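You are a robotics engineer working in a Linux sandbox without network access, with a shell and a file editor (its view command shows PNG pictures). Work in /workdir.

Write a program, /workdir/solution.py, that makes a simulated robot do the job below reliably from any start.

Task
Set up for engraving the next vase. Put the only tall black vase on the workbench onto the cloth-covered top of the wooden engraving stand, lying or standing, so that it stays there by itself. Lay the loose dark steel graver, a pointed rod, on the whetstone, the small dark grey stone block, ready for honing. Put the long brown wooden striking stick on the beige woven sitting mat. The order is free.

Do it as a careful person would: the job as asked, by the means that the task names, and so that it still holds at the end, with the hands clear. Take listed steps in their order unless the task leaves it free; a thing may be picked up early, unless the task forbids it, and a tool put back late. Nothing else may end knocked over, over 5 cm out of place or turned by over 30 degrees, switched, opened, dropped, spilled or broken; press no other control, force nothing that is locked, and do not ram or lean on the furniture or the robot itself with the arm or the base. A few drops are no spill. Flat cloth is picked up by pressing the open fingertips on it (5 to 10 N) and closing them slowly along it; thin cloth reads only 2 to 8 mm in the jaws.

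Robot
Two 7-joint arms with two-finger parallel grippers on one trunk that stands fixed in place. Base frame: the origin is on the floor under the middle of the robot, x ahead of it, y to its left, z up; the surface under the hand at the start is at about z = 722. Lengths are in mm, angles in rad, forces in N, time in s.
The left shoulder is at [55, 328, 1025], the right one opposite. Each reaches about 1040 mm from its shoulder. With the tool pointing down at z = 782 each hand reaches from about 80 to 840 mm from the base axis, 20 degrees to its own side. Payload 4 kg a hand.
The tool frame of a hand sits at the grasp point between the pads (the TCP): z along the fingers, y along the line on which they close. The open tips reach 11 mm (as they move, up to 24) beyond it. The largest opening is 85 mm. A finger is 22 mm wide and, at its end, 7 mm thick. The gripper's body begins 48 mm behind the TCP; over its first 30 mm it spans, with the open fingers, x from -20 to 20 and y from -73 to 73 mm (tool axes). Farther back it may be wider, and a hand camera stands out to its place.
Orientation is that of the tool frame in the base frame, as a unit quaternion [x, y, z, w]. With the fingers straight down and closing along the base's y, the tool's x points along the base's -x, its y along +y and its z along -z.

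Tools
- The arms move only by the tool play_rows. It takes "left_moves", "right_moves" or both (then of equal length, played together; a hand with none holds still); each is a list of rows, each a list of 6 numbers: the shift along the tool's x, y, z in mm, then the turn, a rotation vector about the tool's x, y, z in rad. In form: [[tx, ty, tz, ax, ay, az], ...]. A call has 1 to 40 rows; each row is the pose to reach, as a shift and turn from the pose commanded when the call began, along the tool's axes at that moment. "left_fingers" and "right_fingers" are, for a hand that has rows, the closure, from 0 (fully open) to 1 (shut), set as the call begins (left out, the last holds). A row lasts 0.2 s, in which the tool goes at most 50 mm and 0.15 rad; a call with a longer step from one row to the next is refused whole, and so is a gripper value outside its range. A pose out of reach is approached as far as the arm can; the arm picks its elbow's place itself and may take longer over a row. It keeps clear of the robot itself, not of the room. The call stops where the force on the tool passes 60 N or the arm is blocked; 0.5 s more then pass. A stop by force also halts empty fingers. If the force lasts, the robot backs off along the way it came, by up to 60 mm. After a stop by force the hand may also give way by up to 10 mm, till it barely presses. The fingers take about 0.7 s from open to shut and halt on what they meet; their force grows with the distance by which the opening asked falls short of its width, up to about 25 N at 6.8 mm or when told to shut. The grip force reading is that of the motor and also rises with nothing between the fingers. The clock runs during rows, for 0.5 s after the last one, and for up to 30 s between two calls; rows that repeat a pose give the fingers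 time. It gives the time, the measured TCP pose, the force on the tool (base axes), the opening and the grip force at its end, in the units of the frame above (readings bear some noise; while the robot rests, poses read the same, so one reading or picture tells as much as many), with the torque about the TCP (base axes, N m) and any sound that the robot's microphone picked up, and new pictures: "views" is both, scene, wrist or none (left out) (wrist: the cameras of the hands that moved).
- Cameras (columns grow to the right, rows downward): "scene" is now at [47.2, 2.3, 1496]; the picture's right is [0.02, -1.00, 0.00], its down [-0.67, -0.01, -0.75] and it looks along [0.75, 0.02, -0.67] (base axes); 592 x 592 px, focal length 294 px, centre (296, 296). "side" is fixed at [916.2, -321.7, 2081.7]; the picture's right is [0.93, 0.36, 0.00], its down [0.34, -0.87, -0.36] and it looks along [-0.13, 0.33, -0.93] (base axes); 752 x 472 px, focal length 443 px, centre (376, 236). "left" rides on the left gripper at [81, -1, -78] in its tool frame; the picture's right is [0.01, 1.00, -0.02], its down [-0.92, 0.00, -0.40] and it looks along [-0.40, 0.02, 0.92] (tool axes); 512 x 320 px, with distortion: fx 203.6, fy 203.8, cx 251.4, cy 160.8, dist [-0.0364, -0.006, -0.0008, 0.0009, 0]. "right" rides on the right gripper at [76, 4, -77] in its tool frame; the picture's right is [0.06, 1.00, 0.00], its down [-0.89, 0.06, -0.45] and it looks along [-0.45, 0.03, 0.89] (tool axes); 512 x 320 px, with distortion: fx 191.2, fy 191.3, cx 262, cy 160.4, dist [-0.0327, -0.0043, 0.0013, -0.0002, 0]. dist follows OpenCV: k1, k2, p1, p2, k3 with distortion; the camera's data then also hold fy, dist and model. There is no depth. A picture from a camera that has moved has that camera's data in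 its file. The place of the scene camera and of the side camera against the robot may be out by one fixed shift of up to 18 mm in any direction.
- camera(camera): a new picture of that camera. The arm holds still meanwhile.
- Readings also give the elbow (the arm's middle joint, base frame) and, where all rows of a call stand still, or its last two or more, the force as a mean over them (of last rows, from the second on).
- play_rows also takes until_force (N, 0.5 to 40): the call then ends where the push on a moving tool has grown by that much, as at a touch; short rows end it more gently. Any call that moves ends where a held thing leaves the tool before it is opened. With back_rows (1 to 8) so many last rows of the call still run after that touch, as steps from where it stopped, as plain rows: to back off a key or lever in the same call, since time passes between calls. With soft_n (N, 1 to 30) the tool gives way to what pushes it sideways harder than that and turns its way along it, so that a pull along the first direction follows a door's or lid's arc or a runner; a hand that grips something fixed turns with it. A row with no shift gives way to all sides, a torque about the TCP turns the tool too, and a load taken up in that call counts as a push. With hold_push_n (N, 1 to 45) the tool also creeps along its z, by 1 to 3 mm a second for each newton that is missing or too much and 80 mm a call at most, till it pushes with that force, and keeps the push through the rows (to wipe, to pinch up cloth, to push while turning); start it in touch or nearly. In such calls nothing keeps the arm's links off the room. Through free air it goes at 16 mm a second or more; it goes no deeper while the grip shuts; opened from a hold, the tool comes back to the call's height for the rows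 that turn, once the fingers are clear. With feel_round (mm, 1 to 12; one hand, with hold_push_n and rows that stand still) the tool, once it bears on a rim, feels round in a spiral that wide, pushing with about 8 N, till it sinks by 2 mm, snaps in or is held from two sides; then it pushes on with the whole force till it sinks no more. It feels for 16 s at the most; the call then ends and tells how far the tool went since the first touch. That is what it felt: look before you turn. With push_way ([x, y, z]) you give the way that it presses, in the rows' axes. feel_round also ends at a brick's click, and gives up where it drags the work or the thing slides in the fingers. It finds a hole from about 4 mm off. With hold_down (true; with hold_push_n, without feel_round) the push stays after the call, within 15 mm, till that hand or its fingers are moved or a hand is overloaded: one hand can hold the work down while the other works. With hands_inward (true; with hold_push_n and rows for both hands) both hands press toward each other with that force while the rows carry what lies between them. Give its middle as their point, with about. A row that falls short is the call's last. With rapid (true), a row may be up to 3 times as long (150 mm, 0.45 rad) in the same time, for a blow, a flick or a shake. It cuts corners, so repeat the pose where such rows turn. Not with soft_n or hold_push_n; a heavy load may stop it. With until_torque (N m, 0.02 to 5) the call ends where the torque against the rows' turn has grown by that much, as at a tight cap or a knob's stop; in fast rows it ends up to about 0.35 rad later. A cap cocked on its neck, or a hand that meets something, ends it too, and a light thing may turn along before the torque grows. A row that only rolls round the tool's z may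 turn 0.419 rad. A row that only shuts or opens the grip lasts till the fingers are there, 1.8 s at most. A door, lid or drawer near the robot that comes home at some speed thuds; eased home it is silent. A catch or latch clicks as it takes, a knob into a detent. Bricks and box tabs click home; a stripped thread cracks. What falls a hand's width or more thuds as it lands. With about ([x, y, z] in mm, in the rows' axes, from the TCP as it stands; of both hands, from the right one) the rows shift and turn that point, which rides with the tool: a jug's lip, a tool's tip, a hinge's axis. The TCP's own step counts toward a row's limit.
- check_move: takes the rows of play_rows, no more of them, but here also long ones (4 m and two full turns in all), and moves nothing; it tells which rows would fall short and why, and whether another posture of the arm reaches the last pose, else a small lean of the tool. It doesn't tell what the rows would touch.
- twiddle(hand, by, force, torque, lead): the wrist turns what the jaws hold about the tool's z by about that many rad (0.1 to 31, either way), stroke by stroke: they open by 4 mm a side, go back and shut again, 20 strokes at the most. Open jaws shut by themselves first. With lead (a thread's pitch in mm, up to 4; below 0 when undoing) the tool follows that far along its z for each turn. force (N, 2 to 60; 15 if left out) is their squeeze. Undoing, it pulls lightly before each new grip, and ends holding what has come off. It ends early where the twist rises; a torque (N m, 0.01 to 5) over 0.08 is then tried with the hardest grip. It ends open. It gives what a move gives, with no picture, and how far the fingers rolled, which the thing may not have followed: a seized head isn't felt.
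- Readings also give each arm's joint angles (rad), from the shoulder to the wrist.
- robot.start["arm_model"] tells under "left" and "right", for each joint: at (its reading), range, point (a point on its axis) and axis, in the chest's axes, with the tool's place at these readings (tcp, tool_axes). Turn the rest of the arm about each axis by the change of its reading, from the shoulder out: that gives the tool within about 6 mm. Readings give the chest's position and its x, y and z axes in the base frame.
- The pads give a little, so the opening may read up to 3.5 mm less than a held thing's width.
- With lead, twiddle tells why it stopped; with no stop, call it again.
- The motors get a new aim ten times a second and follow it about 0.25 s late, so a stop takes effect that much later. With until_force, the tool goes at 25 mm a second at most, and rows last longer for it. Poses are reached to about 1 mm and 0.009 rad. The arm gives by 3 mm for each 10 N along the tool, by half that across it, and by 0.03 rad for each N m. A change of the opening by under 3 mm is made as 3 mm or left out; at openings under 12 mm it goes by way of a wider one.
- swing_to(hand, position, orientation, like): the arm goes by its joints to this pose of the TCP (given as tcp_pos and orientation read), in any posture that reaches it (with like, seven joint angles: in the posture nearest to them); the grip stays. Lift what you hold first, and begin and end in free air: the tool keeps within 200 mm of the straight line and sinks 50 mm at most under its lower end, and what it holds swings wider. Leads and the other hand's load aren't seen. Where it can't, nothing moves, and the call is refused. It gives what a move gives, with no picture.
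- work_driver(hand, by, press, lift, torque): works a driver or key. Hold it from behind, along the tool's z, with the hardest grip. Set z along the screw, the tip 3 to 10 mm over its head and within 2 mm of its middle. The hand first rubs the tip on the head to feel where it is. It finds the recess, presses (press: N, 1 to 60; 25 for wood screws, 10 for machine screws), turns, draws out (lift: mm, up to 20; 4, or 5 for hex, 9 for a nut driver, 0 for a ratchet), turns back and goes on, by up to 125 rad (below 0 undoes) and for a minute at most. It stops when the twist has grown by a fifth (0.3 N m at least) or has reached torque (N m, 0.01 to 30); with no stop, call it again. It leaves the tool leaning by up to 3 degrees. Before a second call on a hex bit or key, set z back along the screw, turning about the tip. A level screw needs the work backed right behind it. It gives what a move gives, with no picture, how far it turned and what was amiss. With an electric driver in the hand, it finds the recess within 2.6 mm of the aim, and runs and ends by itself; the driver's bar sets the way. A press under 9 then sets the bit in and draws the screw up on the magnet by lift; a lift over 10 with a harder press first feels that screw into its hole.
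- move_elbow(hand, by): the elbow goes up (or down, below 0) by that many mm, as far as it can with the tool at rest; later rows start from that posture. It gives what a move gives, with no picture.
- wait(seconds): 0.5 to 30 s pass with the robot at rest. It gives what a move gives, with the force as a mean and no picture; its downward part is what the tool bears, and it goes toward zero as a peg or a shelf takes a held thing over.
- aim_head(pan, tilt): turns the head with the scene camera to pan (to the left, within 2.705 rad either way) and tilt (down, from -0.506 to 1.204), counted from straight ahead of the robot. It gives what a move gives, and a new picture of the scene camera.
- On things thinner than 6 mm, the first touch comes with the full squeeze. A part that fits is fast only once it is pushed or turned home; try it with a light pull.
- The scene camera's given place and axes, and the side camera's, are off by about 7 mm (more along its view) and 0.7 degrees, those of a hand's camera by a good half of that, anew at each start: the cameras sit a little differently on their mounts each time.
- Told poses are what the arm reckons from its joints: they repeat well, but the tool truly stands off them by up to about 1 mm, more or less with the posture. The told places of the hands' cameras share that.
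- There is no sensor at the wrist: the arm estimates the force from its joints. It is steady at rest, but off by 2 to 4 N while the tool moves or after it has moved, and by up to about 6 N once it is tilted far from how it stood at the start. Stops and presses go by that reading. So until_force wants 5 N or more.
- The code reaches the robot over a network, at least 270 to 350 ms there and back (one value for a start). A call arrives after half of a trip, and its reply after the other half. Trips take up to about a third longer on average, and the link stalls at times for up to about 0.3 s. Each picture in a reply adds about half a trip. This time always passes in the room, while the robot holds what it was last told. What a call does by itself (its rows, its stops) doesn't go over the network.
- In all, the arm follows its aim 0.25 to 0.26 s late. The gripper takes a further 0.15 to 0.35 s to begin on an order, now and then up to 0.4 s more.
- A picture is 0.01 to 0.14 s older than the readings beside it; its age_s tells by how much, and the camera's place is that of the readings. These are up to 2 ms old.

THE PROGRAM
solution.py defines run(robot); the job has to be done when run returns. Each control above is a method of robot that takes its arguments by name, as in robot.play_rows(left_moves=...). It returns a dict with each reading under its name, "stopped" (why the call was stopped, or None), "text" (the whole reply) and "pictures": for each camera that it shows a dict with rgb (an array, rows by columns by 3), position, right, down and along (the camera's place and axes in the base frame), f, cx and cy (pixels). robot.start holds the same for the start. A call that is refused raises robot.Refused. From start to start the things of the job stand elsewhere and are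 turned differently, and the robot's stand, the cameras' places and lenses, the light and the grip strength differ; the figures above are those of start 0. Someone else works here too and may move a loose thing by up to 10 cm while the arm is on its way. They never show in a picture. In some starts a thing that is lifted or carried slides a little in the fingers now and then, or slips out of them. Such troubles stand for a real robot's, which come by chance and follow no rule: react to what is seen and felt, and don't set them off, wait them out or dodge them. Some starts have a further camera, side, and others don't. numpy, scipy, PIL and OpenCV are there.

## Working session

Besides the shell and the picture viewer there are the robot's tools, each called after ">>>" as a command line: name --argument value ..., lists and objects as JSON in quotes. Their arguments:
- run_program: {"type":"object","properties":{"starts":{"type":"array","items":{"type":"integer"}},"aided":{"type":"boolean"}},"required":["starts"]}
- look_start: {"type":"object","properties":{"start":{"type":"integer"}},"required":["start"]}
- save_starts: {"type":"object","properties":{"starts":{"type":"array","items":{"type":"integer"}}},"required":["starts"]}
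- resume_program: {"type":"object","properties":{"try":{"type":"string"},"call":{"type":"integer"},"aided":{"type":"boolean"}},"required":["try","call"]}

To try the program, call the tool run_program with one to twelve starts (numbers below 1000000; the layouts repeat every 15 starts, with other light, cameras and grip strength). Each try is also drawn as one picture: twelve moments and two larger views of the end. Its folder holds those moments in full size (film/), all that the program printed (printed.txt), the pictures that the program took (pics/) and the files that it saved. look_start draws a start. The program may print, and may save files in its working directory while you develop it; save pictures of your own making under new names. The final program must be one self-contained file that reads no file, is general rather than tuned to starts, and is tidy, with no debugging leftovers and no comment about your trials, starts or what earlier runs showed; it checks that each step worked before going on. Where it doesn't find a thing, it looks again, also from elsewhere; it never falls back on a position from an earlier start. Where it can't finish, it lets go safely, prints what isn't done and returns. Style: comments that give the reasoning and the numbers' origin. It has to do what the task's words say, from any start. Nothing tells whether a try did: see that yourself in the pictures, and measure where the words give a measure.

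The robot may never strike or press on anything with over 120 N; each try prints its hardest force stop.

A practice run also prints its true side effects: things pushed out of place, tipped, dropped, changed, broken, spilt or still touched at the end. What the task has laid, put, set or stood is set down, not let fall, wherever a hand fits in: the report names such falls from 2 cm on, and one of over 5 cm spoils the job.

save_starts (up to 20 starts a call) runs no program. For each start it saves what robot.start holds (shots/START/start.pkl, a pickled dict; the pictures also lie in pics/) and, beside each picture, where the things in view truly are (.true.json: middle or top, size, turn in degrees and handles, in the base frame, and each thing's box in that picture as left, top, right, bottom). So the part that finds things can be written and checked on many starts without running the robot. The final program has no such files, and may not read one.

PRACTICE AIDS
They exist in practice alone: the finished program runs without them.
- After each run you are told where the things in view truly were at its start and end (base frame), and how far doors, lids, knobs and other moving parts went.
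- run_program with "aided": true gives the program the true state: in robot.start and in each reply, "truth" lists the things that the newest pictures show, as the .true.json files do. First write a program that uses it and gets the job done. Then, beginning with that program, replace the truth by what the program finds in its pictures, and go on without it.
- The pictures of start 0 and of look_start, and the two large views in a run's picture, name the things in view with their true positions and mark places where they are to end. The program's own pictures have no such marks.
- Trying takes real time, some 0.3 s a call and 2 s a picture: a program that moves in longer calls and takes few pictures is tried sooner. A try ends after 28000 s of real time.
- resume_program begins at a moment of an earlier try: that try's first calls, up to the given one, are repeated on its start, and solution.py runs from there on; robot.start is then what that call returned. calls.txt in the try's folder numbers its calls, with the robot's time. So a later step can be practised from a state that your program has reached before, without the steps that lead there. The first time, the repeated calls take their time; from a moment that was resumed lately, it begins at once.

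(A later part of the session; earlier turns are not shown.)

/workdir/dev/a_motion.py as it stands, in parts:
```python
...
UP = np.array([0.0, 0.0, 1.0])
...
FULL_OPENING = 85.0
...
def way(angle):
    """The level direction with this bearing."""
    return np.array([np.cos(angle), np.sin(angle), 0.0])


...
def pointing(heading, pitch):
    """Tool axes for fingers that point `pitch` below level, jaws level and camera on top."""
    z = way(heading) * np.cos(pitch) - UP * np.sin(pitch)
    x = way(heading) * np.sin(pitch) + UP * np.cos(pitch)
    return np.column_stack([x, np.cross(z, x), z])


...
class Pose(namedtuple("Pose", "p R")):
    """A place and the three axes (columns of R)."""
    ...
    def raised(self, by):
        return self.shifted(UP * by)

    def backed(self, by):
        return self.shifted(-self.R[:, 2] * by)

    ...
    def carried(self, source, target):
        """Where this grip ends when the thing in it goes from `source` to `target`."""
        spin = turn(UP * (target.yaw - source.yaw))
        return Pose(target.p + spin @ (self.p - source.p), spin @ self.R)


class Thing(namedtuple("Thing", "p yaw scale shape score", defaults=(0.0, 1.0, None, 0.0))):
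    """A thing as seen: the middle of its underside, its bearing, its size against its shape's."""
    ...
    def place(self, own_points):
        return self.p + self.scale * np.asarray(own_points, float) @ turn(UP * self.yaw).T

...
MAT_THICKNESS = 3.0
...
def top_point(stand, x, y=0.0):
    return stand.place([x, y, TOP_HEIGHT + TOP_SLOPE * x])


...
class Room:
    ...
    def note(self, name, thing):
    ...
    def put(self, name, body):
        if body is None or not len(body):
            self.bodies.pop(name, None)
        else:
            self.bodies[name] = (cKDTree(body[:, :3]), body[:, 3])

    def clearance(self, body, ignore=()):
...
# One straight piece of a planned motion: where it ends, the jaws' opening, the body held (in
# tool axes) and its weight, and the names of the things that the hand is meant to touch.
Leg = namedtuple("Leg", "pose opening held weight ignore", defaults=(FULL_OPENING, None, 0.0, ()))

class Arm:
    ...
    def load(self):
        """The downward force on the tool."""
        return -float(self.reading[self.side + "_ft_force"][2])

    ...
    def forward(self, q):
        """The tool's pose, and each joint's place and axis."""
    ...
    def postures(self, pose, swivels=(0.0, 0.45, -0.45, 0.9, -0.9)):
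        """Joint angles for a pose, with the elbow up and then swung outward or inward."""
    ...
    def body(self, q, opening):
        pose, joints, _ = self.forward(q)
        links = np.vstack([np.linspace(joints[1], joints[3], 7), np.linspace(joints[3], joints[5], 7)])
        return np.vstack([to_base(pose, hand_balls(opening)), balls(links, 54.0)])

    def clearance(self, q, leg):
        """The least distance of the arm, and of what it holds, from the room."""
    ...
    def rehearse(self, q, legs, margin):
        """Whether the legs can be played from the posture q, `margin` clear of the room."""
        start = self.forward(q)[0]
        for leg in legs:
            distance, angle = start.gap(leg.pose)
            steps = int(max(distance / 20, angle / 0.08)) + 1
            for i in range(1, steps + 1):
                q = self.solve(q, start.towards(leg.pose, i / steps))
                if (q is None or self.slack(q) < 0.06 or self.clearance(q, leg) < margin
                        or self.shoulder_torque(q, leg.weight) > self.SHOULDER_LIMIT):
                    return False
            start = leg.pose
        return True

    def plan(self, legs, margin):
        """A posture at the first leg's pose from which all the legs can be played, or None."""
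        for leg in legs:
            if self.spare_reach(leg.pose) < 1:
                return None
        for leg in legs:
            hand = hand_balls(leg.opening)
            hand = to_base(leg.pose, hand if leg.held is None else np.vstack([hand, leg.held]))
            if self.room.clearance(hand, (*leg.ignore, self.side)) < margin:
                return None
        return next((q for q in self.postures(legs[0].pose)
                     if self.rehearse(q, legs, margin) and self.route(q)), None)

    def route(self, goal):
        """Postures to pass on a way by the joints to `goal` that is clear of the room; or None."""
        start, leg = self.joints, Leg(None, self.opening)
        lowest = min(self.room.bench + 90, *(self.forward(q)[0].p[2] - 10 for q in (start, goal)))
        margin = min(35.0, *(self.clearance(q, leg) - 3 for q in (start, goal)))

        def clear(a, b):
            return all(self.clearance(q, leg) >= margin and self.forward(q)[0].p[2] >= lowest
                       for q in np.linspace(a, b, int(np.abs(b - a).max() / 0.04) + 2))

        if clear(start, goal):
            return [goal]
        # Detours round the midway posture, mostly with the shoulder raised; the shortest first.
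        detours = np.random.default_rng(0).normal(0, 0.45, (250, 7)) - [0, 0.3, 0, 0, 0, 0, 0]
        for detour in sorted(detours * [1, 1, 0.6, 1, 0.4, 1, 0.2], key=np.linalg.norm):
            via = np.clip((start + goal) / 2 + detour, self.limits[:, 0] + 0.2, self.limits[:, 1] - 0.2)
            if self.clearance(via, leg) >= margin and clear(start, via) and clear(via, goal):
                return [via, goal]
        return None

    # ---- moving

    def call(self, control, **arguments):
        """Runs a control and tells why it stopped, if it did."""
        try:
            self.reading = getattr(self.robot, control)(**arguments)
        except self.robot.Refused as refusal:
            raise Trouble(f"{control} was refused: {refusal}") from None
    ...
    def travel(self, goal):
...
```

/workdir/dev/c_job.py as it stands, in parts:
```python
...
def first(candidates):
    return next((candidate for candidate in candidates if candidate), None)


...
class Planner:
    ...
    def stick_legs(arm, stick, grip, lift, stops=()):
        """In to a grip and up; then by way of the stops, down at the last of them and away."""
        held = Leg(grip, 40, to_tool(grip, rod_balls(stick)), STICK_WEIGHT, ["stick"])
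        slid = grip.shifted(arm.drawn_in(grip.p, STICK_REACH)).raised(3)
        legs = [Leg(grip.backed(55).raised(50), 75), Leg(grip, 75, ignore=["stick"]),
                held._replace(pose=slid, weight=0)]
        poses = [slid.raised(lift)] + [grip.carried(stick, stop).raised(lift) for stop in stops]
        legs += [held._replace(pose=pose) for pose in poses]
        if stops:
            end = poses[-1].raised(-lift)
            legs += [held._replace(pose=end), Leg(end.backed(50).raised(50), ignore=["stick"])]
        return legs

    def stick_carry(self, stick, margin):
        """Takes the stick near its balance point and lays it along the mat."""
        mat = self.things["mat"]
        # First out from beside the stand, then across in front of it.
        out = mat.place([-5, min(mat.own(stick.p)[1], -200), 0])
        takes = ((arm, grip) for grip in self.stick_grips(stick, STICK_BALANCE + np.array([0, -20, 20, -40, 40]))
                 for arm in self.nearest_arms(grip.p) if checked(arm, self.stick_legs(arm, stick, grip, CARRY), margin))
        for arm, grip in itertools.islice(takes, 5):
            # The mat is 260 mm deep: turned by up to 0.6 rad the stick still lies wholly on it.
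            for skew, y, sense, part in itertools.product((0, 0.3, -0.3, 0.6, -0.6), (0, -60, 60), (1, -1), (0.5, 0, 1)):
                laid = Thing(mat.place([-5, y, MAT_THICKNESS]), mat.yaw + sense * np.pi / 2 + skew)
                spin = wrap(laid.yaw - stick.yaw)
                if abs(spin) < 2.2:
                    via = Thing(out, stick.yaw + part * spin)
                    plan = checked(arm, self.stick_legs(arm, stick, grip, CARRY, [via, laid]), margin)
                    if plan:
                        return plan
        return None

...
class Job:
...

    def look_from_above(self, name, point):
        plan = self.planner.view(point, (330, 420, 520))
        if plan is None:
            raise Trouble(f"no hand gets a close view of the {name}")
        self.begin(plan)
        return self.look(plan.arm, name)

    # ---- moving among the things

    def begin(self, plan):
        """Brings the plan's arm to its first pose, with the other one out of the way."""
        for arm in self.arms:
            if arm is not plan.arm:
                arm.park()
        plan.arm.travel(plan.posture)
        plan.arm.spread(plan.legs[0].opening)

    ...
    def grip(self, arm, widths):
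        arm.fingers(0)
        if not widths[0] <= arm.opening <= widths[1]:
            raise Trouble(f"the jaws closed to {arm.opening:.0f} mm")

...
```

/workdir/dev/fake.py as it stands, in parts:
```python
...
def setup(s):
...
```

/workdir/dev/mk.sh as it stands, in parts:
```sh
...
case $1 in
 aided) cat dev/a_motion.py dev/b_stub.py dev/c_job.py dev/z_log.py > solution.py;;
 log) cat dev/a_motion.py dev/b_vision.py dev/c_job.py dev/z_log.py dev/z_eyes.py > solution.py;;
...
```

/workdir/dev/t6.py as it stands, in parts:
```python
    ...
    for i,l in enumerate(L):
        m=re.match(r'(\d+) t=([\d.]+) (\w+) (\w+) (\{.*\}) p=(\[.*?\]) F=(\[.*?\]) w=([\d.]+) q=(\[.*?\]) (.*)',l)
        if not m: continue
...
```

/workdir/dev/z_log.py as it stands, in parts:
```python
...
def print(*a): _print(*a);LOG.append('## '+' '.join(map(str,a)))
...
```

```bash
cd /workdir && sed -n 420,520p dev/c_job.py; cat dev/b_stub.py dev/z_log.py dev/fake.py dev/lg.sh dev/cam.py dev/summ.py
```

```text
        empty = arm.load
        self.carry(arm, [grip.pose.raised(8), slid.pose.raised(15)], 20)
        arm.rest(0.5)
        weight = arm.load - empty
        print("weight", weight, arm.opening)
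        if weight > self.planner.vase_weight + 0.5:
            self.planner.vase_weight = weight + 0.5
            raise Trouble(f"the vase weighs {weight:.0f} N, more than planned for")
        self.carry(arm, [high.pose, above.pose, down.pose.raised(30)], 100)
        self.set_down(arm, down.pose, 9, away)
        self.room.put("vase", to_base(down.pose, down.held))
        return False

    def rake(self, plan):
        arm, (start, above, on, end, away) = plan.arm, plan.legs
        self.go_in(plan, "stick", above.pose, 1)
        # Either the tips come to bear on the stick, or they wedge it nearer and sink behind it.
        bearing_on = arm.feel(on.pose.raised(10 - STICK[0, 2]), 5, speed=10)
        press = dict(hold_push_n=10, push_way=(-UP @ arm.pose.R).tolist()) if bearing_on else {}
        # The whole 8 s of a call: the press follows only slowly if the stick rolls under the tips.
        pull = (end.pose.p - on.pose.p) * [1, 1, 0]
        stopped = arm.play(arm.rows(arm.pose.shifted(pull), 1, eased=False), **press)
        self.way_out = (arm, away._replace(pose=arm.pose.raised(70).backed(50)))
        if stopped:
            raise Trouble(f"raking the stick stopped: {stopped}")
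        arm.move(arm.pose.raised(40).backed(15), 40)
        self.leave()

    def stick_round(self):
        self.survey("mat", "stick")
        stick, mat = self.things["stick"], self.things["mat"]
        ends = mat.own(stick.place(stick.shape[[0, -1]] * [1, 0, 0]))
        if (np.abs(ends[:, :2]) < np.abs(MAT).min(axis=0)).all():
            return True
        self.look_from_above("stick", stick.p)
        for _ in range(5):
            plan = self.approach("stick", self.planner.stick)
            print('stick plan', plan.arm.side, plan.kind, self.things['stick'].own(plan.legs[2].pose.p).round())
            if plan.kind == "rake":
                self.rake(plan)
            else:
                _, grip, *legs, down, away = plan.legs
                self.go_in(plan, "stick", grip.pose, 1)
                self.grip(plan.arm, STICK_WIDTHS)
                self.carry(plan.arm, [leg.pose for leg in legs], 100)
                self.set_down(plan.arm, down.pose, 7, away)
                self.room.put("stick", to_base(down.pose, down.held))
            if plan.kind == "carry":
                break
            self.look(plan.arm, "stick")
        return False

    def graver_round(self):
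        self.survey("stone", "graver")
        graver, stone = self.things["graver"], self.things["stone"]
        balance = stone.own(graver.place([GRAVER_BALANCE, 0, 0]))
        if (np.abs(balance[:2]) < np.abs(STONE[0, :2])).all():
            return True
        self.look_from_above("stone", stone.p)
        plan = self.approach("graver", self.planner.graver)
        arm, (_, grip, high, above, down, away) = plan.arm, plan.legs
        graver = self.things["graver"]
        self.go_in(plan, "graver", grip.pose.raised(15), 1)
        # The rod is only 11 mm thick: feel for the bench, and close just clear of it.
        if not arm.feel(grip.pose.raised(-10), 6, speed=10):
            raise Trouble("the bench was not felt beside the graver")
        arm.move(arm.pose.raised(3))
        self.grip(arm, GRAVER_WIDTHS)
        self.carry(arm, [high.pose, above.pose], 120)
        self.look(arm, "stone", held=to_tool(grip.pose, rod_balls(graver)))
        layings = sorted(self.planner.graver_layings(graver, grip.pose),
                         key=lambda legs: legs[0].pose.gap(arm.pose)[1] > 1.6)
        laying = first(legs for legs in layings if arm.rehearse(arm.joints, legs, 5))
        if laying is None:
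            raise Trouble("the stone is out of this hand's reach")
        above, down, away = laying
        self.carry(arm, [above.pose, down.pose.raised(15)], 100)
        self.set_down(arm, down.pose, 5, away)
        self.look(arm, "graver")
        return False

    # ---- all of it

    def run(self):
        for step in (self.touch_bench, self.vase_round, self.stick_round, self.graver_round):
            for _ in range(5):
                try:
                    self.recover()
                    if step():
                        break
                except Trouble as trouble:
                    print("TROUBLE", trouble)
        self.recover()
        self.park()


def run(robot):
    Job(robot).run()


class Eyes:
    def __init__(s,robot,room,arms): s.robot,s.room,s.arms=robot,room,arms
    def view(s,camera,held=None):
        rep=s.robot.camera(camera=camera)
        v=dict(camera=camera,pic=rep['pictures'][camera],held=held,truth=dict(TRUTH),bench=s.room.bench,asked=[],arms={a.side:(tuple(a.pose),a.joints,a.opening,a.body(a.joints,a.opening)) for a in s.arms})
        SHOTS.append(v);return v
    def find(s,name,view,near=None):
        view['asked'].append(name);view['near']=None if near is None else tuple(near)
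        return true_thing(name,TRUTH)


import pickle,time,traceback
TRUTH={};SHOTS=[];LOG=[]
def true_thing(name,T):
    if name=='stand':
        t=T['stand top'];return Thing(np.array(t['top'])-UP*338,np.radians(t['yaw']+90))
    if name=='mat':
        c=np.array(T['sitting mat']['own_corners']);d=c[2]-c[1]+c[3]-c[0]
        return Thing(np.r_[T['sitting mat']['centre'][:2],c[0,2]-2],bearing(c[3]-c[2])-np.pi/2+0.008)
    t=T[{'vase':'plain vase','stick':'striking stick','graver':'graver','stone':'whetstone'}[name]];c=np.array(t['centre'])
    if name=='vase':
        if c[2]>1150: return Thing(c-turn(-TOP_SLOPE*way(np.radians(T['stand top']['yaw']+180)))@UP*202)
        return Thing(c-UP*202)
    return Thing(np.r_[c[:2],t['foot_top_z'][0]],np.radians(t['yaw'])+(np.pi if name=='stick' else 0),t['size'][0]/{'stick':272,'graver':125,'stone':96}[name],{'stick':STICK_ON_EDGE if 45<t['tilt']<135 else STICK,'graver':GRAVER,'stone':STONE}[name])
class Spy:
    def __init__(s,r):
        s.r=r;s.start=r.start;s.Refused=r.Refused;s.n=0;s.take(r.start)
    def take(s,rep):
        for t in rep.get('truth') or []:
            k='stand top' if 'top' in t else t['name']
            o=TRUTH.get(k)
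            if o and k in('plain vase','striking stick','graver','whetstone','sitting mat') and np.linalg.norm(np.subtract(o['centre'],t['centre']))>3: LOG.append(f"   truth {k} {t['centre']} yaw {t.get('yaw')} tilt {t.get('tilt')}")
            TRUTH[k]=t
    def __getattr__(s,n):
        def f(**k):
            rep=getattr(s.r,n)(**k);s.n+=1
            h=k.get('hand') or ('left' if 'left_moves' in k else 'right' if 'right_moves' in k else None)
            if h: LOG.append(f"{s.n} t={rep['t']} {n} {h} {({a:b for a,b in k.items() if a.endswith('fingers') or a in('until_force','hold_push_n')})} p={rep[h+'_tcp_pos']} F={rep[h+'_ft_force']} w={rep[h+'_gripper_width']} q={rep[h+'_joint angles']} {rep['stopped'] or ''} {[l for l in rep['text'].splitlines() if 'sound' in l or 'heard' in l or 'short' in l] or ''}")
            else: LOG.append(f"{s.n} {n} {k}")
            s.take(rep);return rep
        return f
_run=run;_print=print
def print(*a): _print(*a);LOG.append('## '+' '.join(map(str,a)))
def run(robot):
    t=time.process_time()
    try: _run(Spy(robot))
    except Exception: print(traceback.format_exc())
    print('cpu %.0f'%(time.process_time()-t))
    pickle.dump(SHOTS,open('shots.pkl','wb'));open('log.txt','w').write('\n'.join(LOG)+'\n')
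# offline planner test with truth
import sys,pickle,time,types,json
sys.path.insert(0,'/workdir/dev')
from summ import truth
for f in ('a_motion','b_stub','c_job','z_log'): exec(open(f'/workdir/dev/{f}.py').read())
np.set_printoptions(precision=2,suppress=True,linewidth=200)
def setup(s):
    st=pickle.load(open(f'/workdir/shots/{s}/start.pkl','rb'));J=Job(types.SimpleNamespace(start=st))
    T={('stand top' if 'top' in t else t['name']):t for t in truth(s)}
    J.room.bench=T['graver']['foot_top_z'][0]
    for n in ('stand','mat','vase','stick','stone','graver'): J.room.note(n,true_thing(n,T))
    for a in J.arms:
        h=1.15*a.outward;pose=Pose(a.shoulder+way(h)*340+UP*130,pointing(h,np.pi/2));q=next(a.postures(pose));a.route(q)
        a.reading=dict(st);a.reading[a.side+'_joint angles']=q;J.room.put(a.side,a.body(q,85))
    return J
def desc(p):
    if not p: return 'NONE'
    g=p.legs[1].pose
    try: n=len(p.arm.route(p.posture))
    except Trouble: n='NOROUTE'
    return f"{p.arm.side} {p.kind} pitch {np.degrees(np.arcsin(-g.R[2,2])):.0f} end {p.legs[-2].pose.p.round()} route {n}"
if __name__=='__main__':
  for s in range(15):
    J=setup(s);o=[]
    for name,pl in(('vase',J.planner.vase),('stick',J.planner.stick),('graver',J.planner.graver)):
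        t=time.time();p=pl(J.things[name]);o.append(f'{name}: {desc(p)} {time.time()-t:.1f}s')
        if name=='vase': J.room.note('vase',Thing(top_point(J.things['stand'],-65,50)))
    print(s,' | '.join(o))
#!/bin/bash
# compact log: lg.sh run [from [to]]
awk -v a=${2:-0} -v b=${3:-9999} '/^[0-9]+ /{n=$1} n>=a && n<=b' /workdir/runs/$1/log.txt | grep -E '^[0-9]+ |truth|^##' | grep -v -E "swing_to.*\]  $" | sed -E "s/ q=\[([^,]*), ([^,]*), [^,]*, ([^,]*),[^]]*\]/ el=\3/; s/play_rows //; s/stopped in row ([0-9]+) \([a-z]+ hand\): the force on the tool changed.*/TOUCH r\1/; s/\{'(left|right)_fingers': ([0-9.]{1,4})[0-9]*\}/f\2/; s/\{\} //; s/camera \{'camera': '([a-z]+)'\}/cam \1/; s/'until_force': /uf/; s/, / /g" | cut -c1-200
import numpy as np,cv2
def project(p,X):
    D=np.asarray(X,float)-p['position']; z=D@p['along']; z=np.where(z>1,z,np.nan); x=D@p['right']/z; y=D@p['down']/z
    if 'dist' in p:
        k1,k2,p1,p2,k3=p['dist']; r=x*x+y*y; g=1+k1*r+k2*r*r+k3*r**3
        x,y=x*g+2*p1*x*y+p2*(r+2*x*x),y*g+p1*(r+2*y*y)+2*p2*x*y
    return np.nan_to_num(np.stack([p['f']*x+p['cx'],p.get('fy',p['f'])*y+p['cy']],-1),nan=-1)
def warp(p,O,A,B,na,nb):
    a,b=np.meshgrid(np.arange(na),np.arange(nb))
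    uv=project(p,O+a[...,None]*np.array(A)+b[...,None]*np.array(B)).astype(np.float32)
    return cv2.remap(np.ascontiguousarray(p['rgb'][...,::-1]),uv[...,0],uv[...,1],cv2.INTER_CUBIC)
import pickle,json,glob,sys,os
import numpy as np
def truth(s):
    out={}
    for f in sorted(glob.glob(f'/workdir/shots/{s}/pics/*.true.json')):
        for t in json.load(open(f))['things']:
            key=(t['name'],tuple(t.get('centre',t.get('top'))))
            out[key]=t
    return list(out.values())
if __name__=='__main__':
  ss=sorted(int(x) for x in os.listdir('/workdir/shots'))
  for nm in ['plain vase','engraving stand','graver','whetstone','striking stick','sitting mat']:
    print(nm)
    for s in ss:
        for t in truth(s):
            if t['name']==nm: print(' ',s,t.get('centre',t.get('top')),t.get('size'),t.get('yaw'),t.get('tilt'),t.get('foot_top_z'),t.get('corners',''))
  for s in ss:
    d=pickle.load(open(f'/workdir/shots/{s}/start.pkl','rb'))
    print(s,d['left_tcp_pos'],d['right_tcp_pos'],d['left_orientation'],d['head pan, tilt'],d['chest position'],list(d['pictures']),d['pictures']['scene']['f'],d['pictures']['scene']['rgb'].shape,d['pictures']['left']['f'],d['pictures']['left']['rgb'].shape, sorted(set(t['name'] for t in truth(s)) - {'plain vase','engraving stand','graver','whetstone','striking stick','sitting mat'}))
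```

```bash
cd /workdir && tail -20 runs/011_start23/printed.txt; dev/lg.sh 011_start23 | tail -8; tail -20 runs/011_start27/printed.txt; dev/lg.sh 011_start27 | tail -8
```

```text
  File "solution.py", line 1099, in run
    try: _run(Spy(robot))
         ~~~~^^^^^^^^^^^^
  File "solution.py", line 1062, in run
    Job(robot).run()
    ~~~~~~~~~~~~~~^^
  File "solution.py", line 1058, in run
    self.park()
    ~~~~~~~~~^^
  File "solution.py", line 832, in park
    arm.park()
    ~~~~~~~~^^
  File "solution.py", line 529, in park
    self.travel(next(self.postures(pose)))
    ~~~~~~~~~~~^^^^^^^^^^^^^^^^^^^^^^^^^^^
  File "solution.py", line 520, in travel
    raise Trouble(f"no clear way for the {self.side} arm")
<run_path>.Trouble: no clear way for the left arm

cpu 9
## TROUBLE no clear way for the left arm
## TROUBLE no clear way for the left arm
## TROUBLE no clear way for the left arm
## TROUBLE no clear way for the left arm
## TROUBLE no clear way for the left arm
## TROUBLE no clear way for the left arm
## Traceback (most recent call last):
## cpu 9
  File "solution.py", line 1099, in run
    try: _run(Spy(robot))
         ~~~~^^^^^^^^^^^^
  File "solution.py", line 1062, in run
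    Job(robot).run()
    ~~~~~~~~~~~~~~^^
  File "solution.py", line 1058, in run
    self.park()
    ~~~~~~~~~^^
  File "solution.py", line 832, in park
    arm.park()
    ~~~~~~~~^^
  File "solution.py", line 529, in park
    self.travel(next(self.postures(pose)))
    ~~~~~~~~~~~^^^^^^^^^^^^^^^^^^^^^^^^^^^
  File "solution.py", line 520, in travel
    raise Trouble(f"no clear way for the {self.side} arm")
<run_path>.Trouble: no clear way for the right arm

cpu 16
## TROUBLE no clear way for the right arm
## TROUBLE no clear way for the right arm
## TROUBLE no clear way for the right arm
## TROUBLE no clear way for the right arm
## TROUBLE no clear way for the right arm
## TROUBLE no clear way for the right arm
## Traceback (most recent call last):
## cpu 16
```

```bash
cd /workdir && grep -E '^[0-9]+ t=' runs/011_start23/log.txt | tail -2; grep -E '^[0-9]+ t=' runs/011_start27/log.txt | tail -2
cat > dev/t7.py <<'E'
import sys,re;sys.path.insert(0,'/workdir/dev')
from fake import *
for run,s,side in(('011_start23',8,'left'),('011_start27',12,'right')):
    J=setup(s);a=[x for x in J.arms if x.side==side][0]
    l=[l for l in open(f'/workdir/runs/{run}/log.txt') if re.match(r'\d+ t=',l)][-1]
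    q=np.array(eval(re.search(r'q=(\[.*?\])',l)[1]));a.reading[side+'_joint angles']=q
    J.room.note('vase',Thing(top_point(J.things['stand'],-65,50)))
    J.room.put('stick',None)
    h=1.15*a.outward;pose=Pose(a.shoulder+way(h)*340+UP*130,pointing(h,np.pi/2))
    print(q,a.limits.T)
    for g in a.postures(pose):
        t=time.time();r=a.route(g);print(g,r and len(r),time.time()-t)
    g=next(a.postures(pose))
    for x in np.linspace(q,g,15): print(a.forward(x)[0].p,a.clearance(x,Leg(None,85)),{n:round(J.room.clearance(a.body(x,85),[m for m in J.room.bodies if m!=n])) for n in J.room.bodies})
E
timeout 200 python3 dev/t7.py
```

```text
83 t=240.6 play_rows left {'left_fingers': 0.0} p=[621.6, 288.7, 758.1] F=[0.4, -0.2, 1.6] w=85.1 q=[0.349, 1.389, -0.281, 0.768, -2.19, -1.749, 0.803]  
84 t=243.4 play_rows left {} p=[628.7, 249.3, 836.6] F=[1.6, 0.7, -0.9] w=85.1 q=[0.41, 1.339, -0.293, 0.607, -2.189, -1.922, 0.927]  
87 t=244.8 play_rows right {'right_fingers': 0.0} p=[610.8, -183.4, 744.8] F=[0.9, 1.5, 1.0] w=85.0 q=[0.525, 1.262, -0.056, 0.89, -2.541, -1.48, 0.735]  
88 t=247.6 play_rows right {} p=[613.1, -151.1, 834.9] F=[0.3, 1.3, 0.7] w=85.0 q=[0.56, 1.178, -0.087, 0.771, -2.532, -1.672, 0.798]  
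[ 0.41  1.34 -0.29  0.61 -2.19 -1.92  0.93] [[-3.05 -2.2  -3.05  0.03 -3.05 -2.04 -3.05]
 [ 3.05  2.2   3.05  2.53  3.05  2.04  3.05]]
[-1.15  0.06  0.    1.45 -0.    1.63  0.  ] None 0.2024073600769043
[ 0.72 -0.26  1.56  1.48  0.26  1.67 -0.29] 2 0.06316113471984863
[-2.22  0.31 -1.46  1.42  0.31  1.68 -0.35] None 0.2153184413909912
[ 0.12  0.21  1.6   1.48 -0.21  1.67  0.3 ] 2 0.11604952812194824
[ 0.86 -0.54  1.28  1.47  0.53  1.8  -0.64] 2 0.06320929527282715
[-2.17  0.54 -1.77  1.42  0.54  1.8  -0.64] None 0.21292972564697266
[ 0.01  0.5   1.9   1.47 -0.48  1.81  0.66] 2 0.21745538711547852
[628.62 248.83 836.38] 59.55726971725859 {'right': 510, 'left': -100, 'head': 233, 'stand': 60, 'vase': 282, 'stone': 217}
[727.05 322.53 876.35] -22.524695319933922 {'right': 535, 'left': -101, 'head': 240, 'stand': -23, 'vase': 181, 'stone': 298}
[811.61 396.51 940.85] -53.86464931784778 {'right': 552, 'left': -101, 'head': 242, 'stand': -54, 'vase': 71, 'stone': 376}
[ 874.96  464.23 1021.09] -39.6673516601072 {'right': 559, 'left': -102, 'head': 242, 'stand': -36, 'vase': -40, 'stone': 454}
[ 914.12  520.47 1105.3 ] -16.733112126541855 {'right': 560, 'left': -102, 'head': 242, 'stand': 28, 'vase': -17, 'stone': 531}
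[ 929.7   563.08 1181.22] 9.236971808909452 {'right': 560, 'left': -103, 'head': 241, 'stand': 111, 'vase': 9, 'stone': 606}
[ 924.14  593.63 1238.61] 44.952400633229004 {'right': 559, 'left': -103, 'head': 241, 'stand': 165, 'vase': 45, 'stone': 677}
[ 899.57  616.52 1271.22] 69.9292100063156 {'right': 559, 'left': -104, 'head': 241, 'stand': 197, 'vase': 70, 'stone': 700}
[ 856.4   636.93 1277.84] 110.2059389763063 {'right': 559, 'left': -104, 'head': 241, 'stand': 214, 'vase': 110, 'stone': 701}
[ 793.16  658.29 1262.27] 150.53493537892402 {'right': 559, 'left': -105, 'head': 240, 'stand': 214, 'vase': 151, 'stone': 701}
[ 707.77  680.2  1232.22] 214.51959505700069 {'right': 558, 'left': -106, 'head': 240, 'stand': 221, 'vase': 215, 'stone': 701}
[ 599.73  697.75 1197.57] 239.08746400703302 {'right': 558, 'left': -106, 'head': 239, 'stand': 239, 'vase': 302, 'stone': 701}
[ 472.38  702.6  1168.25] 238.79469009711931 {'right': 557, 'left': -107, 'head': 239, 'stand': 313, 'vase': 407, 'stone': 701}
[ 334.28  685.62 1152.34] 238.24429993897377 {'right': 557, 'left': -107, 'head': 238, 'stand': 397, 'vase': 511, 'stone': 701}
[ 198.88  640.24 1154.7 ] 225.38877937301834 {'right': 556, 'left': -108, 'head': 225, 'stand': 491, 'vase': 610, 'stone': 701}
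[ 0.56  1.18 -0.09  0.77 -2.53 -1.67  0.8 ] [[-3.05 -2.2  -3.05  0.03 -3.05 -2.04 -3.05]
 [ 3.05  2.2   3.05  2.53  3.05  2.04  3.05]]
[-1.15  0.06  0.    1.45 -0.    1.63  0.  ] None 0.156050443649292
[ 0.72 -0.26  1.56  1.48  0.26  1.67 -0.29] None 0.1617119312286377
[-2.22  0.31 -1.46  1.42  0.31  1.68 -0.35] None 0.16267752647399902
[ 0.12  0.21  1.6   1.48 -0.21  1.67  0.3 ] None 0.15435457229614258
[ 0.86 -0.54  1.28  1.47  0.53  1.8  -0.64] None 0.16347432136535645
[-2.17  0.54 -1.77  1.42  0.54  1.8  -0.64] None 0.1513373851776123
[ 0.01  0.5   1.9   1.47 -0.48  1.81  0.66] None 0.15235447883605957
[ 612.91 -151.23  835.29] 16.380424511728464 {'right': -100, 'left': 467, 'head': 218, 'stand': 16, 'vase': 206, 'stone': 390}
[ 720.33 -223.98  879.28] -34.62417087983512 {'right': -100, 'left': 506, 'head': 232, 'stand': -35, 'vase': 147, 'stone': 384}
[ 809.41 -301.02  945.74] -31.056872666656073 {'right': -101, 'left': 533, 'head': 239, 'stand': -31, 'vase': 134, 'stone': 417}
[ 873.81 -375.   1025.96] 60.62692170950824 {'right': -101, 'left': 552, 'head': 242, 'stand': 61, 'vase': 152, 'stone': 448}
[ 911.61 -439.69 1108.88] 145.1670951529536 {'right': -102, 'left': 560, 'head': 242, 'stand': 145, 'vase': 199, 'stone': 450}
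[ 924.44 -491.79 1183.2 ] 217.69900290463175 {'right': -102, 'left': 560, 'head': 242, 'stand': 218, 'vase': 265, 'stone': 452}
[ 915.67 -531.7  1239.48] 241.60509320136026 {'right': -103, 'left': 560, 'head': 242, 'stand': 289, 'vase': 333, 'stone': 456}
[ 888.35 -562.88 1271.87] 241.34038223315963 {'right': -104, 'left': 559, 'head': 241, 'stand': 360, 'vase': 395, 'stone': 457}
[ 843.71 -590.12 1279.04] 241.00502399266196 {'right': -104, 'left': 559, 'head': 241, 'stand': 412, 'vase': 431, 'stone': 458}
[ 780.85 -617.09 1264.31] 240.60382762471653 {'right': -105, 'left': 559, 'head': 241, 'stand': 436, 'vase': 466, 'stone': 458}
[ 697.78 -644.29 1234.84] 240.14256480612306 {'right': -105, 'left': 558, 'head': 240, 'stand': 448, 'vase': 511, 'stone': 459}
[ 593.41 -668.01 1200.11] 239.62789624434805 {'right': -106, 'left': 558, 'head': 240, 'stand': 462, 'vase': 572, 'stone': 456}
[ 469.93 -680.91 1170.09] 239.0672854900322 {'right': -107, 'left': 558, 'head': 239, 'stand': 495, 'vase': 643, 'stone': 407}
[ 334.37 -674.13 1153.24] 218.83351207820886 {'right': -107, 'left': 557, 'head': 219, 'stand': 549, 'vase': 717, 'stone': 400}
[ 198.89 -640.44 1155.  ] 188.72971382241604 {'right': -108, 'left': 556, 'head': 189, 'stand': 589, 'vase': 758, 'stone': 424}
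```

```bash
cd /workdir && python3 - <<'E'
import re
p='dev/a_motion.py';s=open(p).read()
old=s[s.index("        if clear(start, goal):\n            return [goal]"):s.index("    # ---- moving\n")]
new='''        if clear(start, goal):
            return [goal]
        # Postures scattered along the direct way, mostly with the shoulder raised; the nearest first.
        chance = np.random.default_rng(0)
        detours = (chance.normal(0, 0.5, (300, 7)) - [0, 0.3, 0, 0, 0, 0, 0]) * [1, 1, 0.6, 1, 0.4, 1, 0.2]
        vias = start + (goal - start) * chance.random((300, 1)) + sorted(detours, key=np.linalg.norm)
        outs, ins = [], []
        for via in np.clip(vias, self.limits[:, 0] + 0.2, self.limits[:, 1] - 0.2):
            if self.clearance(via, leg) < 35:
                continue
            is_out, is_in = clear(start, via), clear(via, goal)
            if is_out and is_in:
                return [via, goal]
            outs, ins = outs + [via] * is_out, ins + [via] * is_in
        return next(([a, b, goal] for a in outs[:12] for b in ins[:12] if clear(a, b)), None)

'''
s=s.replace(old,new)
s=s.replace('''# tool axes) and its weight, and the names of the things that the hand is meant to touch.
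Leg = namedtuple("Leg", "pose opening held weight ignore", defaults=(FULL_OPENING, None, 0.0, ()))''','''# tool axes) and its weight, the names of the things that the hand is meant to touch, and the
# clearance that it needs even in a plan that is tight elsewhere.
Leg = namedtuple("Leg", "pose opening held weight ignore margin", defaults=(FULL_OPENING, None, 0.0, (), 0.0))''')
s=s.replace("self.clearance(q, leg) < margin\n                        or","self.clearance(q, leg) < max(margin, leg.margin)\n                        or")
s=s.replace("if self.room.clearance(hand, (*leg.ignore, self.side)) < margin:","if self.room.clearance(hand, (*leg.ignore, self.side)) < max(margin, leg.margin):")
s=s.replace('''            self.travel(next(self.postures(pose)))
''','''            postures = list(self.postures(pose))
            self.travel(next((q for q in postures if self.route(q)), postures[0]))
''')
open(p,'w').write(s)
p='dev/c_job.py';s=open(p).read()
old=s[s.index("        poses = [slid.raised(lift)] + [grip.carried"):s.index("    def stick_carry")]
new='''        poses = [slid.raised(lift)] + [grip.carried(stick, stop).raised(lift) for stop in stops]
        legs += [held._replace(pose=pose) for pose in poses]
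        if stops:
            end = poses[-1].raised(-lift)
            legs += [held._replace(pose=end), Leg(end.backed(50).raised(50), ignore=["stick"])]
        # Beyond the first stop there is no need to pass anything closely.
        return legs[:5] + [leg._replace(margin=28) for leg in legs[5:]]

'''
s=s.replace(old,new)
s=s.replace("laid = Thing(mat.place([-5, y, MAT_THICKNESS])","laid = Thing(mat.place([-20, y, MAT_THICKNESS])")
open(p,'w').write(s)
E
timeout 200 python3 dev/t7.py | grep -v right; timeout 500 python3 dev/fake.py
```

```text
[ 0.41  1.34 -0.29  0.61 -2.19 -1.92  0.93] [[-3.05 -2.2  -3.05  0.03 -3.05 -2.04 -3.05]
 [ 3.05  2.2   3.05  2.53  3.05  2.04  3.05]]
[-1.15  0.06  0.    1.45 -0.    1.63  0.  ] 2 1.629551887512207
[ 0.72 -0.26  1.56  1.48  0.26  1.67 -0.29] 2 0.07753539085388184
[-2.22  0.31 -1.46  1.42  0.31  1.68 -0.35] 3 3.058272361755371
[ 0.12  0.21  1.6   1.48 -0.21  1.67  0.3 ] 2 1.2337384223937988
[ 0.86 -0.54  1.28  1.47  0.53  1.8  -0.64] 2 0.08037877082824707
[-2.17  0.54 -1.77  1.42  0.54  1.8  -0.64] 2 1.6670703887939453
[ 0.01  0.5   1.9   1.47 -0.48  1.81  0.66] 2 2.027191162109375
[ 0.56  1.18 -0.09  0.77 -2.53 -1.67  0.8 ] [[-3.05 -2.2  -3.05  0.03 -3.05 -2.04 -3.05]
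 [ 3.05  2.2   3.05  2.53  3.05  2.04  3.05]]
[-1.15  0.06  0.    1.45 -0.    1.63  0.  ] 2 0.3854968547821045
[ 0.72 -0.26  1.56  1.48  0.26  1.67 -0.29] 2 0.2435469627380371
[-2.22  0.31 -1.46  1.42  0.31  1.68 -0.35] 2 1.7925992012023926
[ 0.12  0.21  1.6   1.48 -0.21  1.67  0.3 ] 2 0.21274638175964355
[ 0.86 -0.54  1.28  1.47  0.53  1.8  -0.64] 2 0.2694418430328369
[-2.17  0.54 -1.77  1.42  0.54  1.8  -0.64] 2 1.8100709915161133
[ 0.01  0.5   1.9   1.47 -0.48  1.81  0.66] 2 1.432720422744751
0 vase: right carry pitch -0 end [ 647.  -31. 1075.] route 1 1.4s | stick: left rake pitch 29 end [879.  12. 773.] route 2 4.7s | graver: right carry pitch 90 end [ 632. -315.  766.] route 1 0.1s
1 vase: right carry pitch -0 end [ 679.  -93. 1081.] route 1 1.5s | stick: right rake pitch 45 end [ 893. -137.  785.] route 1 0.3s | graver: right carry pitch 90 end [ 690. -398.  773.] route 1 0.0s
2 vase: right carry pitch -0 end [ 634.    0. 1066.] route 1 1.5s | stick: left draw pitch 36 end [775. -17. 746.] route 2 3.1s | graver: right carry pitch 90 end [ 431. -316.  758.] route 1 0.1s
3 vase: right carry pitch -0 end [ 666.  -40. 1080.] route 1 1.5s | stick: right carry pitch 36 end [601.  87. 763.] route 1 0.2s | graver: right carry pitch 90 end [ 665. -273.  772.] route 1 0.1s
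4 vase: right carry pitch -0 end [ 659.  -52. 1063.] route 1 1.6s | stick: right rake pitch 29 end [ 843. -197.  765.] route 1 0.3s | graver: right carry pitch 90 end [ 659. -364.  755.] route 1 0.1s
5 vase: right carry pitch -0 end [ 884. -170. 1405.] route 1 1.5s | stick: right carry pitch 36 end [ 614. -170.  754.] route 1 0.1s | graver: right carry pitch 90 end [ 706. -617.  766.] route 1 0.0s
6 vase: right carry pitch -0 end [ 697.   31. 1065.] route 1 1.5s | stick: right draw pitch 31 end [754. -62. 739.] route 1 0.2s | graver: right carry pitch 90 end [ 717. -237.  755.] route 1 0.0s
7 vase: right carry pitch -0 end [ 707.   44. 1080.] route 1 1.5s | stick: right carry pitch 31 end [624. 212. 762.] route 1 0.1s | graver: right carry pitch 90 end [ 707. -248.  771.] route 1 0.1s
8 vase: right carry pitch -0 end [ 672.  120. 1074.] route 1 1.6s | stick: left carry pitch 36 end [606. 289. 757.] route 2 1.9s | graver: right carry pitch 90 end [ 673. -108.  766.] route 1 0.1s
9 vase: right carry pitch -0 end [ 665.  218. 1082.] route 1 1.8s | stick: left rake pitch 36 end [917. 273. 784.] route 2 1.5s | graver: right carry pitch 90 end [724. -71. 774.] route 1 0.1s
10 vase: right carry pitch -0 end [ 662.  101. 1067.] route 1 1.7s | stick: right draw pitch 21 end [749.  27. 738.] route 1 0.2s | graver: right carry pitch 90 end [ 681. -140.  757.] route 1 0.1s
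11 vase: right carry pitch -0 end [ 668.  -29. 1074.] route 1 1.6s | stick: right rake pitch 36 end [ 842. -139.  774.] route 1 0.3s | graver: right carry pitch 90 end [ 638. -299.  765.] route 1 0.1s
12 vase: right carry pitch -0 end [ 874.  -64. 1395.] route 1 0.9s | stick: right rake pitch 45 end [ 859. -400.  772.] route 1 0.3s | graver: right carry pitch 90 end [ 428. -575.  756.] route 1 0.1s
13 vase: right carry pitch -0 end [ 675.   91. 1079.] route 1 1.4s | stick: left carry pitch 50 end [592. 252. 759.] route 2 1.7s | graver: right carry pitch 90 end [ 700. -207.  769.] route 1 0.1s
14 vase: right carry pitch -0 end [ 675.  -98. 1079.] route 1 1.7s | stick: right rake pitch 17 end [ 995. -131.  777.] route 1 1.5s | graver: right carry pitch 90 end [ 660. -330.  769.] route 1 0.1s
```

```bash
cd /workdir && cat > dev/mont.py <<'E'
import sys,pickle,cv2,numpy as np
def montage(ims,cols,out,size=None):
    h=max(i.shape[0] for i in ims);w=max(i.shape[1] for i in ims)
    rows=-(-len(ims)//cols);M=np.zeros((rows*h,cols*w,3),np.uint8)
    for k,i in enumerate(ims): M[k//cols*h:k//cols*h+i.shape[0],k%cols*w:k%cols*w+i.shape[1]]=i
    cv2.imwrite(out,M[...,::-1])
if __name__=='__main__':
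    S=pickle.load(open(f'/workdir/runs/{sys.argv[1]}/shots.pkl','rb'));ims=[]
    for k,v in enumerate(S):
        print(k,v['camera'],v['asked'],round(v['pic']['f']),np.round(v['pic']['position']))
        if v['camera']!='scene':
            i=v['pic']['rgb'].copy();cv2.putText(i,f"{k} {v['asked']}",(4,310),0,0.5,(255,255,0),1);ims.append(i)
    montage(ims,4,'/tmp/m.png')
E
python3 dev/mont.py 011_start28; python3 - <<'E'
import pickle,cv2
S=pickle.load(open('/workdir/runs/011_start28/shots.pkl','rb'))
sc=[v for v in S if v['camera']=='scene']
import numpy as np
cv2.imwrite('/tmp/s.png',cv2.resize(np.hstack([sc[0]['pic']['rgb'],sc[-1]['pic']['rgb']]),None,fx=1.6,fy=1.6,interpolation=cv2.INTER_CUBIC)[...,::-1])
E
```

```text
0 scene ['mat', 'stand', 'vase'] 243 [  48.   25. 1502.]
1 scene ['mat', 'stand', 'vase', 'stick', 'stone'] 243 [  47.   25. 1502.]
2 left ['stand'] 136 [ 711.  364. 1339.]
3 scene ['vase'] 243 [  48.   25. 1502.]
4 right ['vase'] 142 [ 666. -211. 1159.]
5 right ['vase'] 142 [ 706. -204. 1160.]
6 right ['vase'] 142 [ 745. -198. 1159.]
7 right ['vase'] 142 [ 784. -189. 1161.]
8 scene ['vase'] 243 [  48.   25. 1502.]
9 left ['vase'] 136 [ 473.   97. 1165.]
10 left ['vase'] 136 [ 513.   97. 1164.]
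11 left ['vase'] 136 [ 552.   96. 1165.]
12 left ['vase'] 136 [ 593.   96. 1165.]
13 scene ['vase'] 243 [  48.   25. 1502.]
14 scene ['mat', 'stick'] 243 [  48.   25. 1502.]
15 left ['stick'] 136 [ 713.   86. 1004.]
16 left ['stick'] 136 [895.  89. 969.]
17 left ['stick'] 136 [930.  95. 878.]
18 scene ['mat', 'stick'] 243 [  48.   25. 1502.]
19 scene ['stone', 'graver'] 243 [  48.   25. 1502.]
20 right ['stone'] 142 [ 528. -293.  999.]
21 right ['graver'] 142 [346. 124. 902.]
22 right ['graver'] 142 [346. 124. 848.]
23 right ['stone'] 142 [ 769. -164.  911.]
24 right ['graver'] 142 [ 769. -163.  930.]
25 scene ['stone', 'graver'] 243 [  47.   25. 1502.]
```

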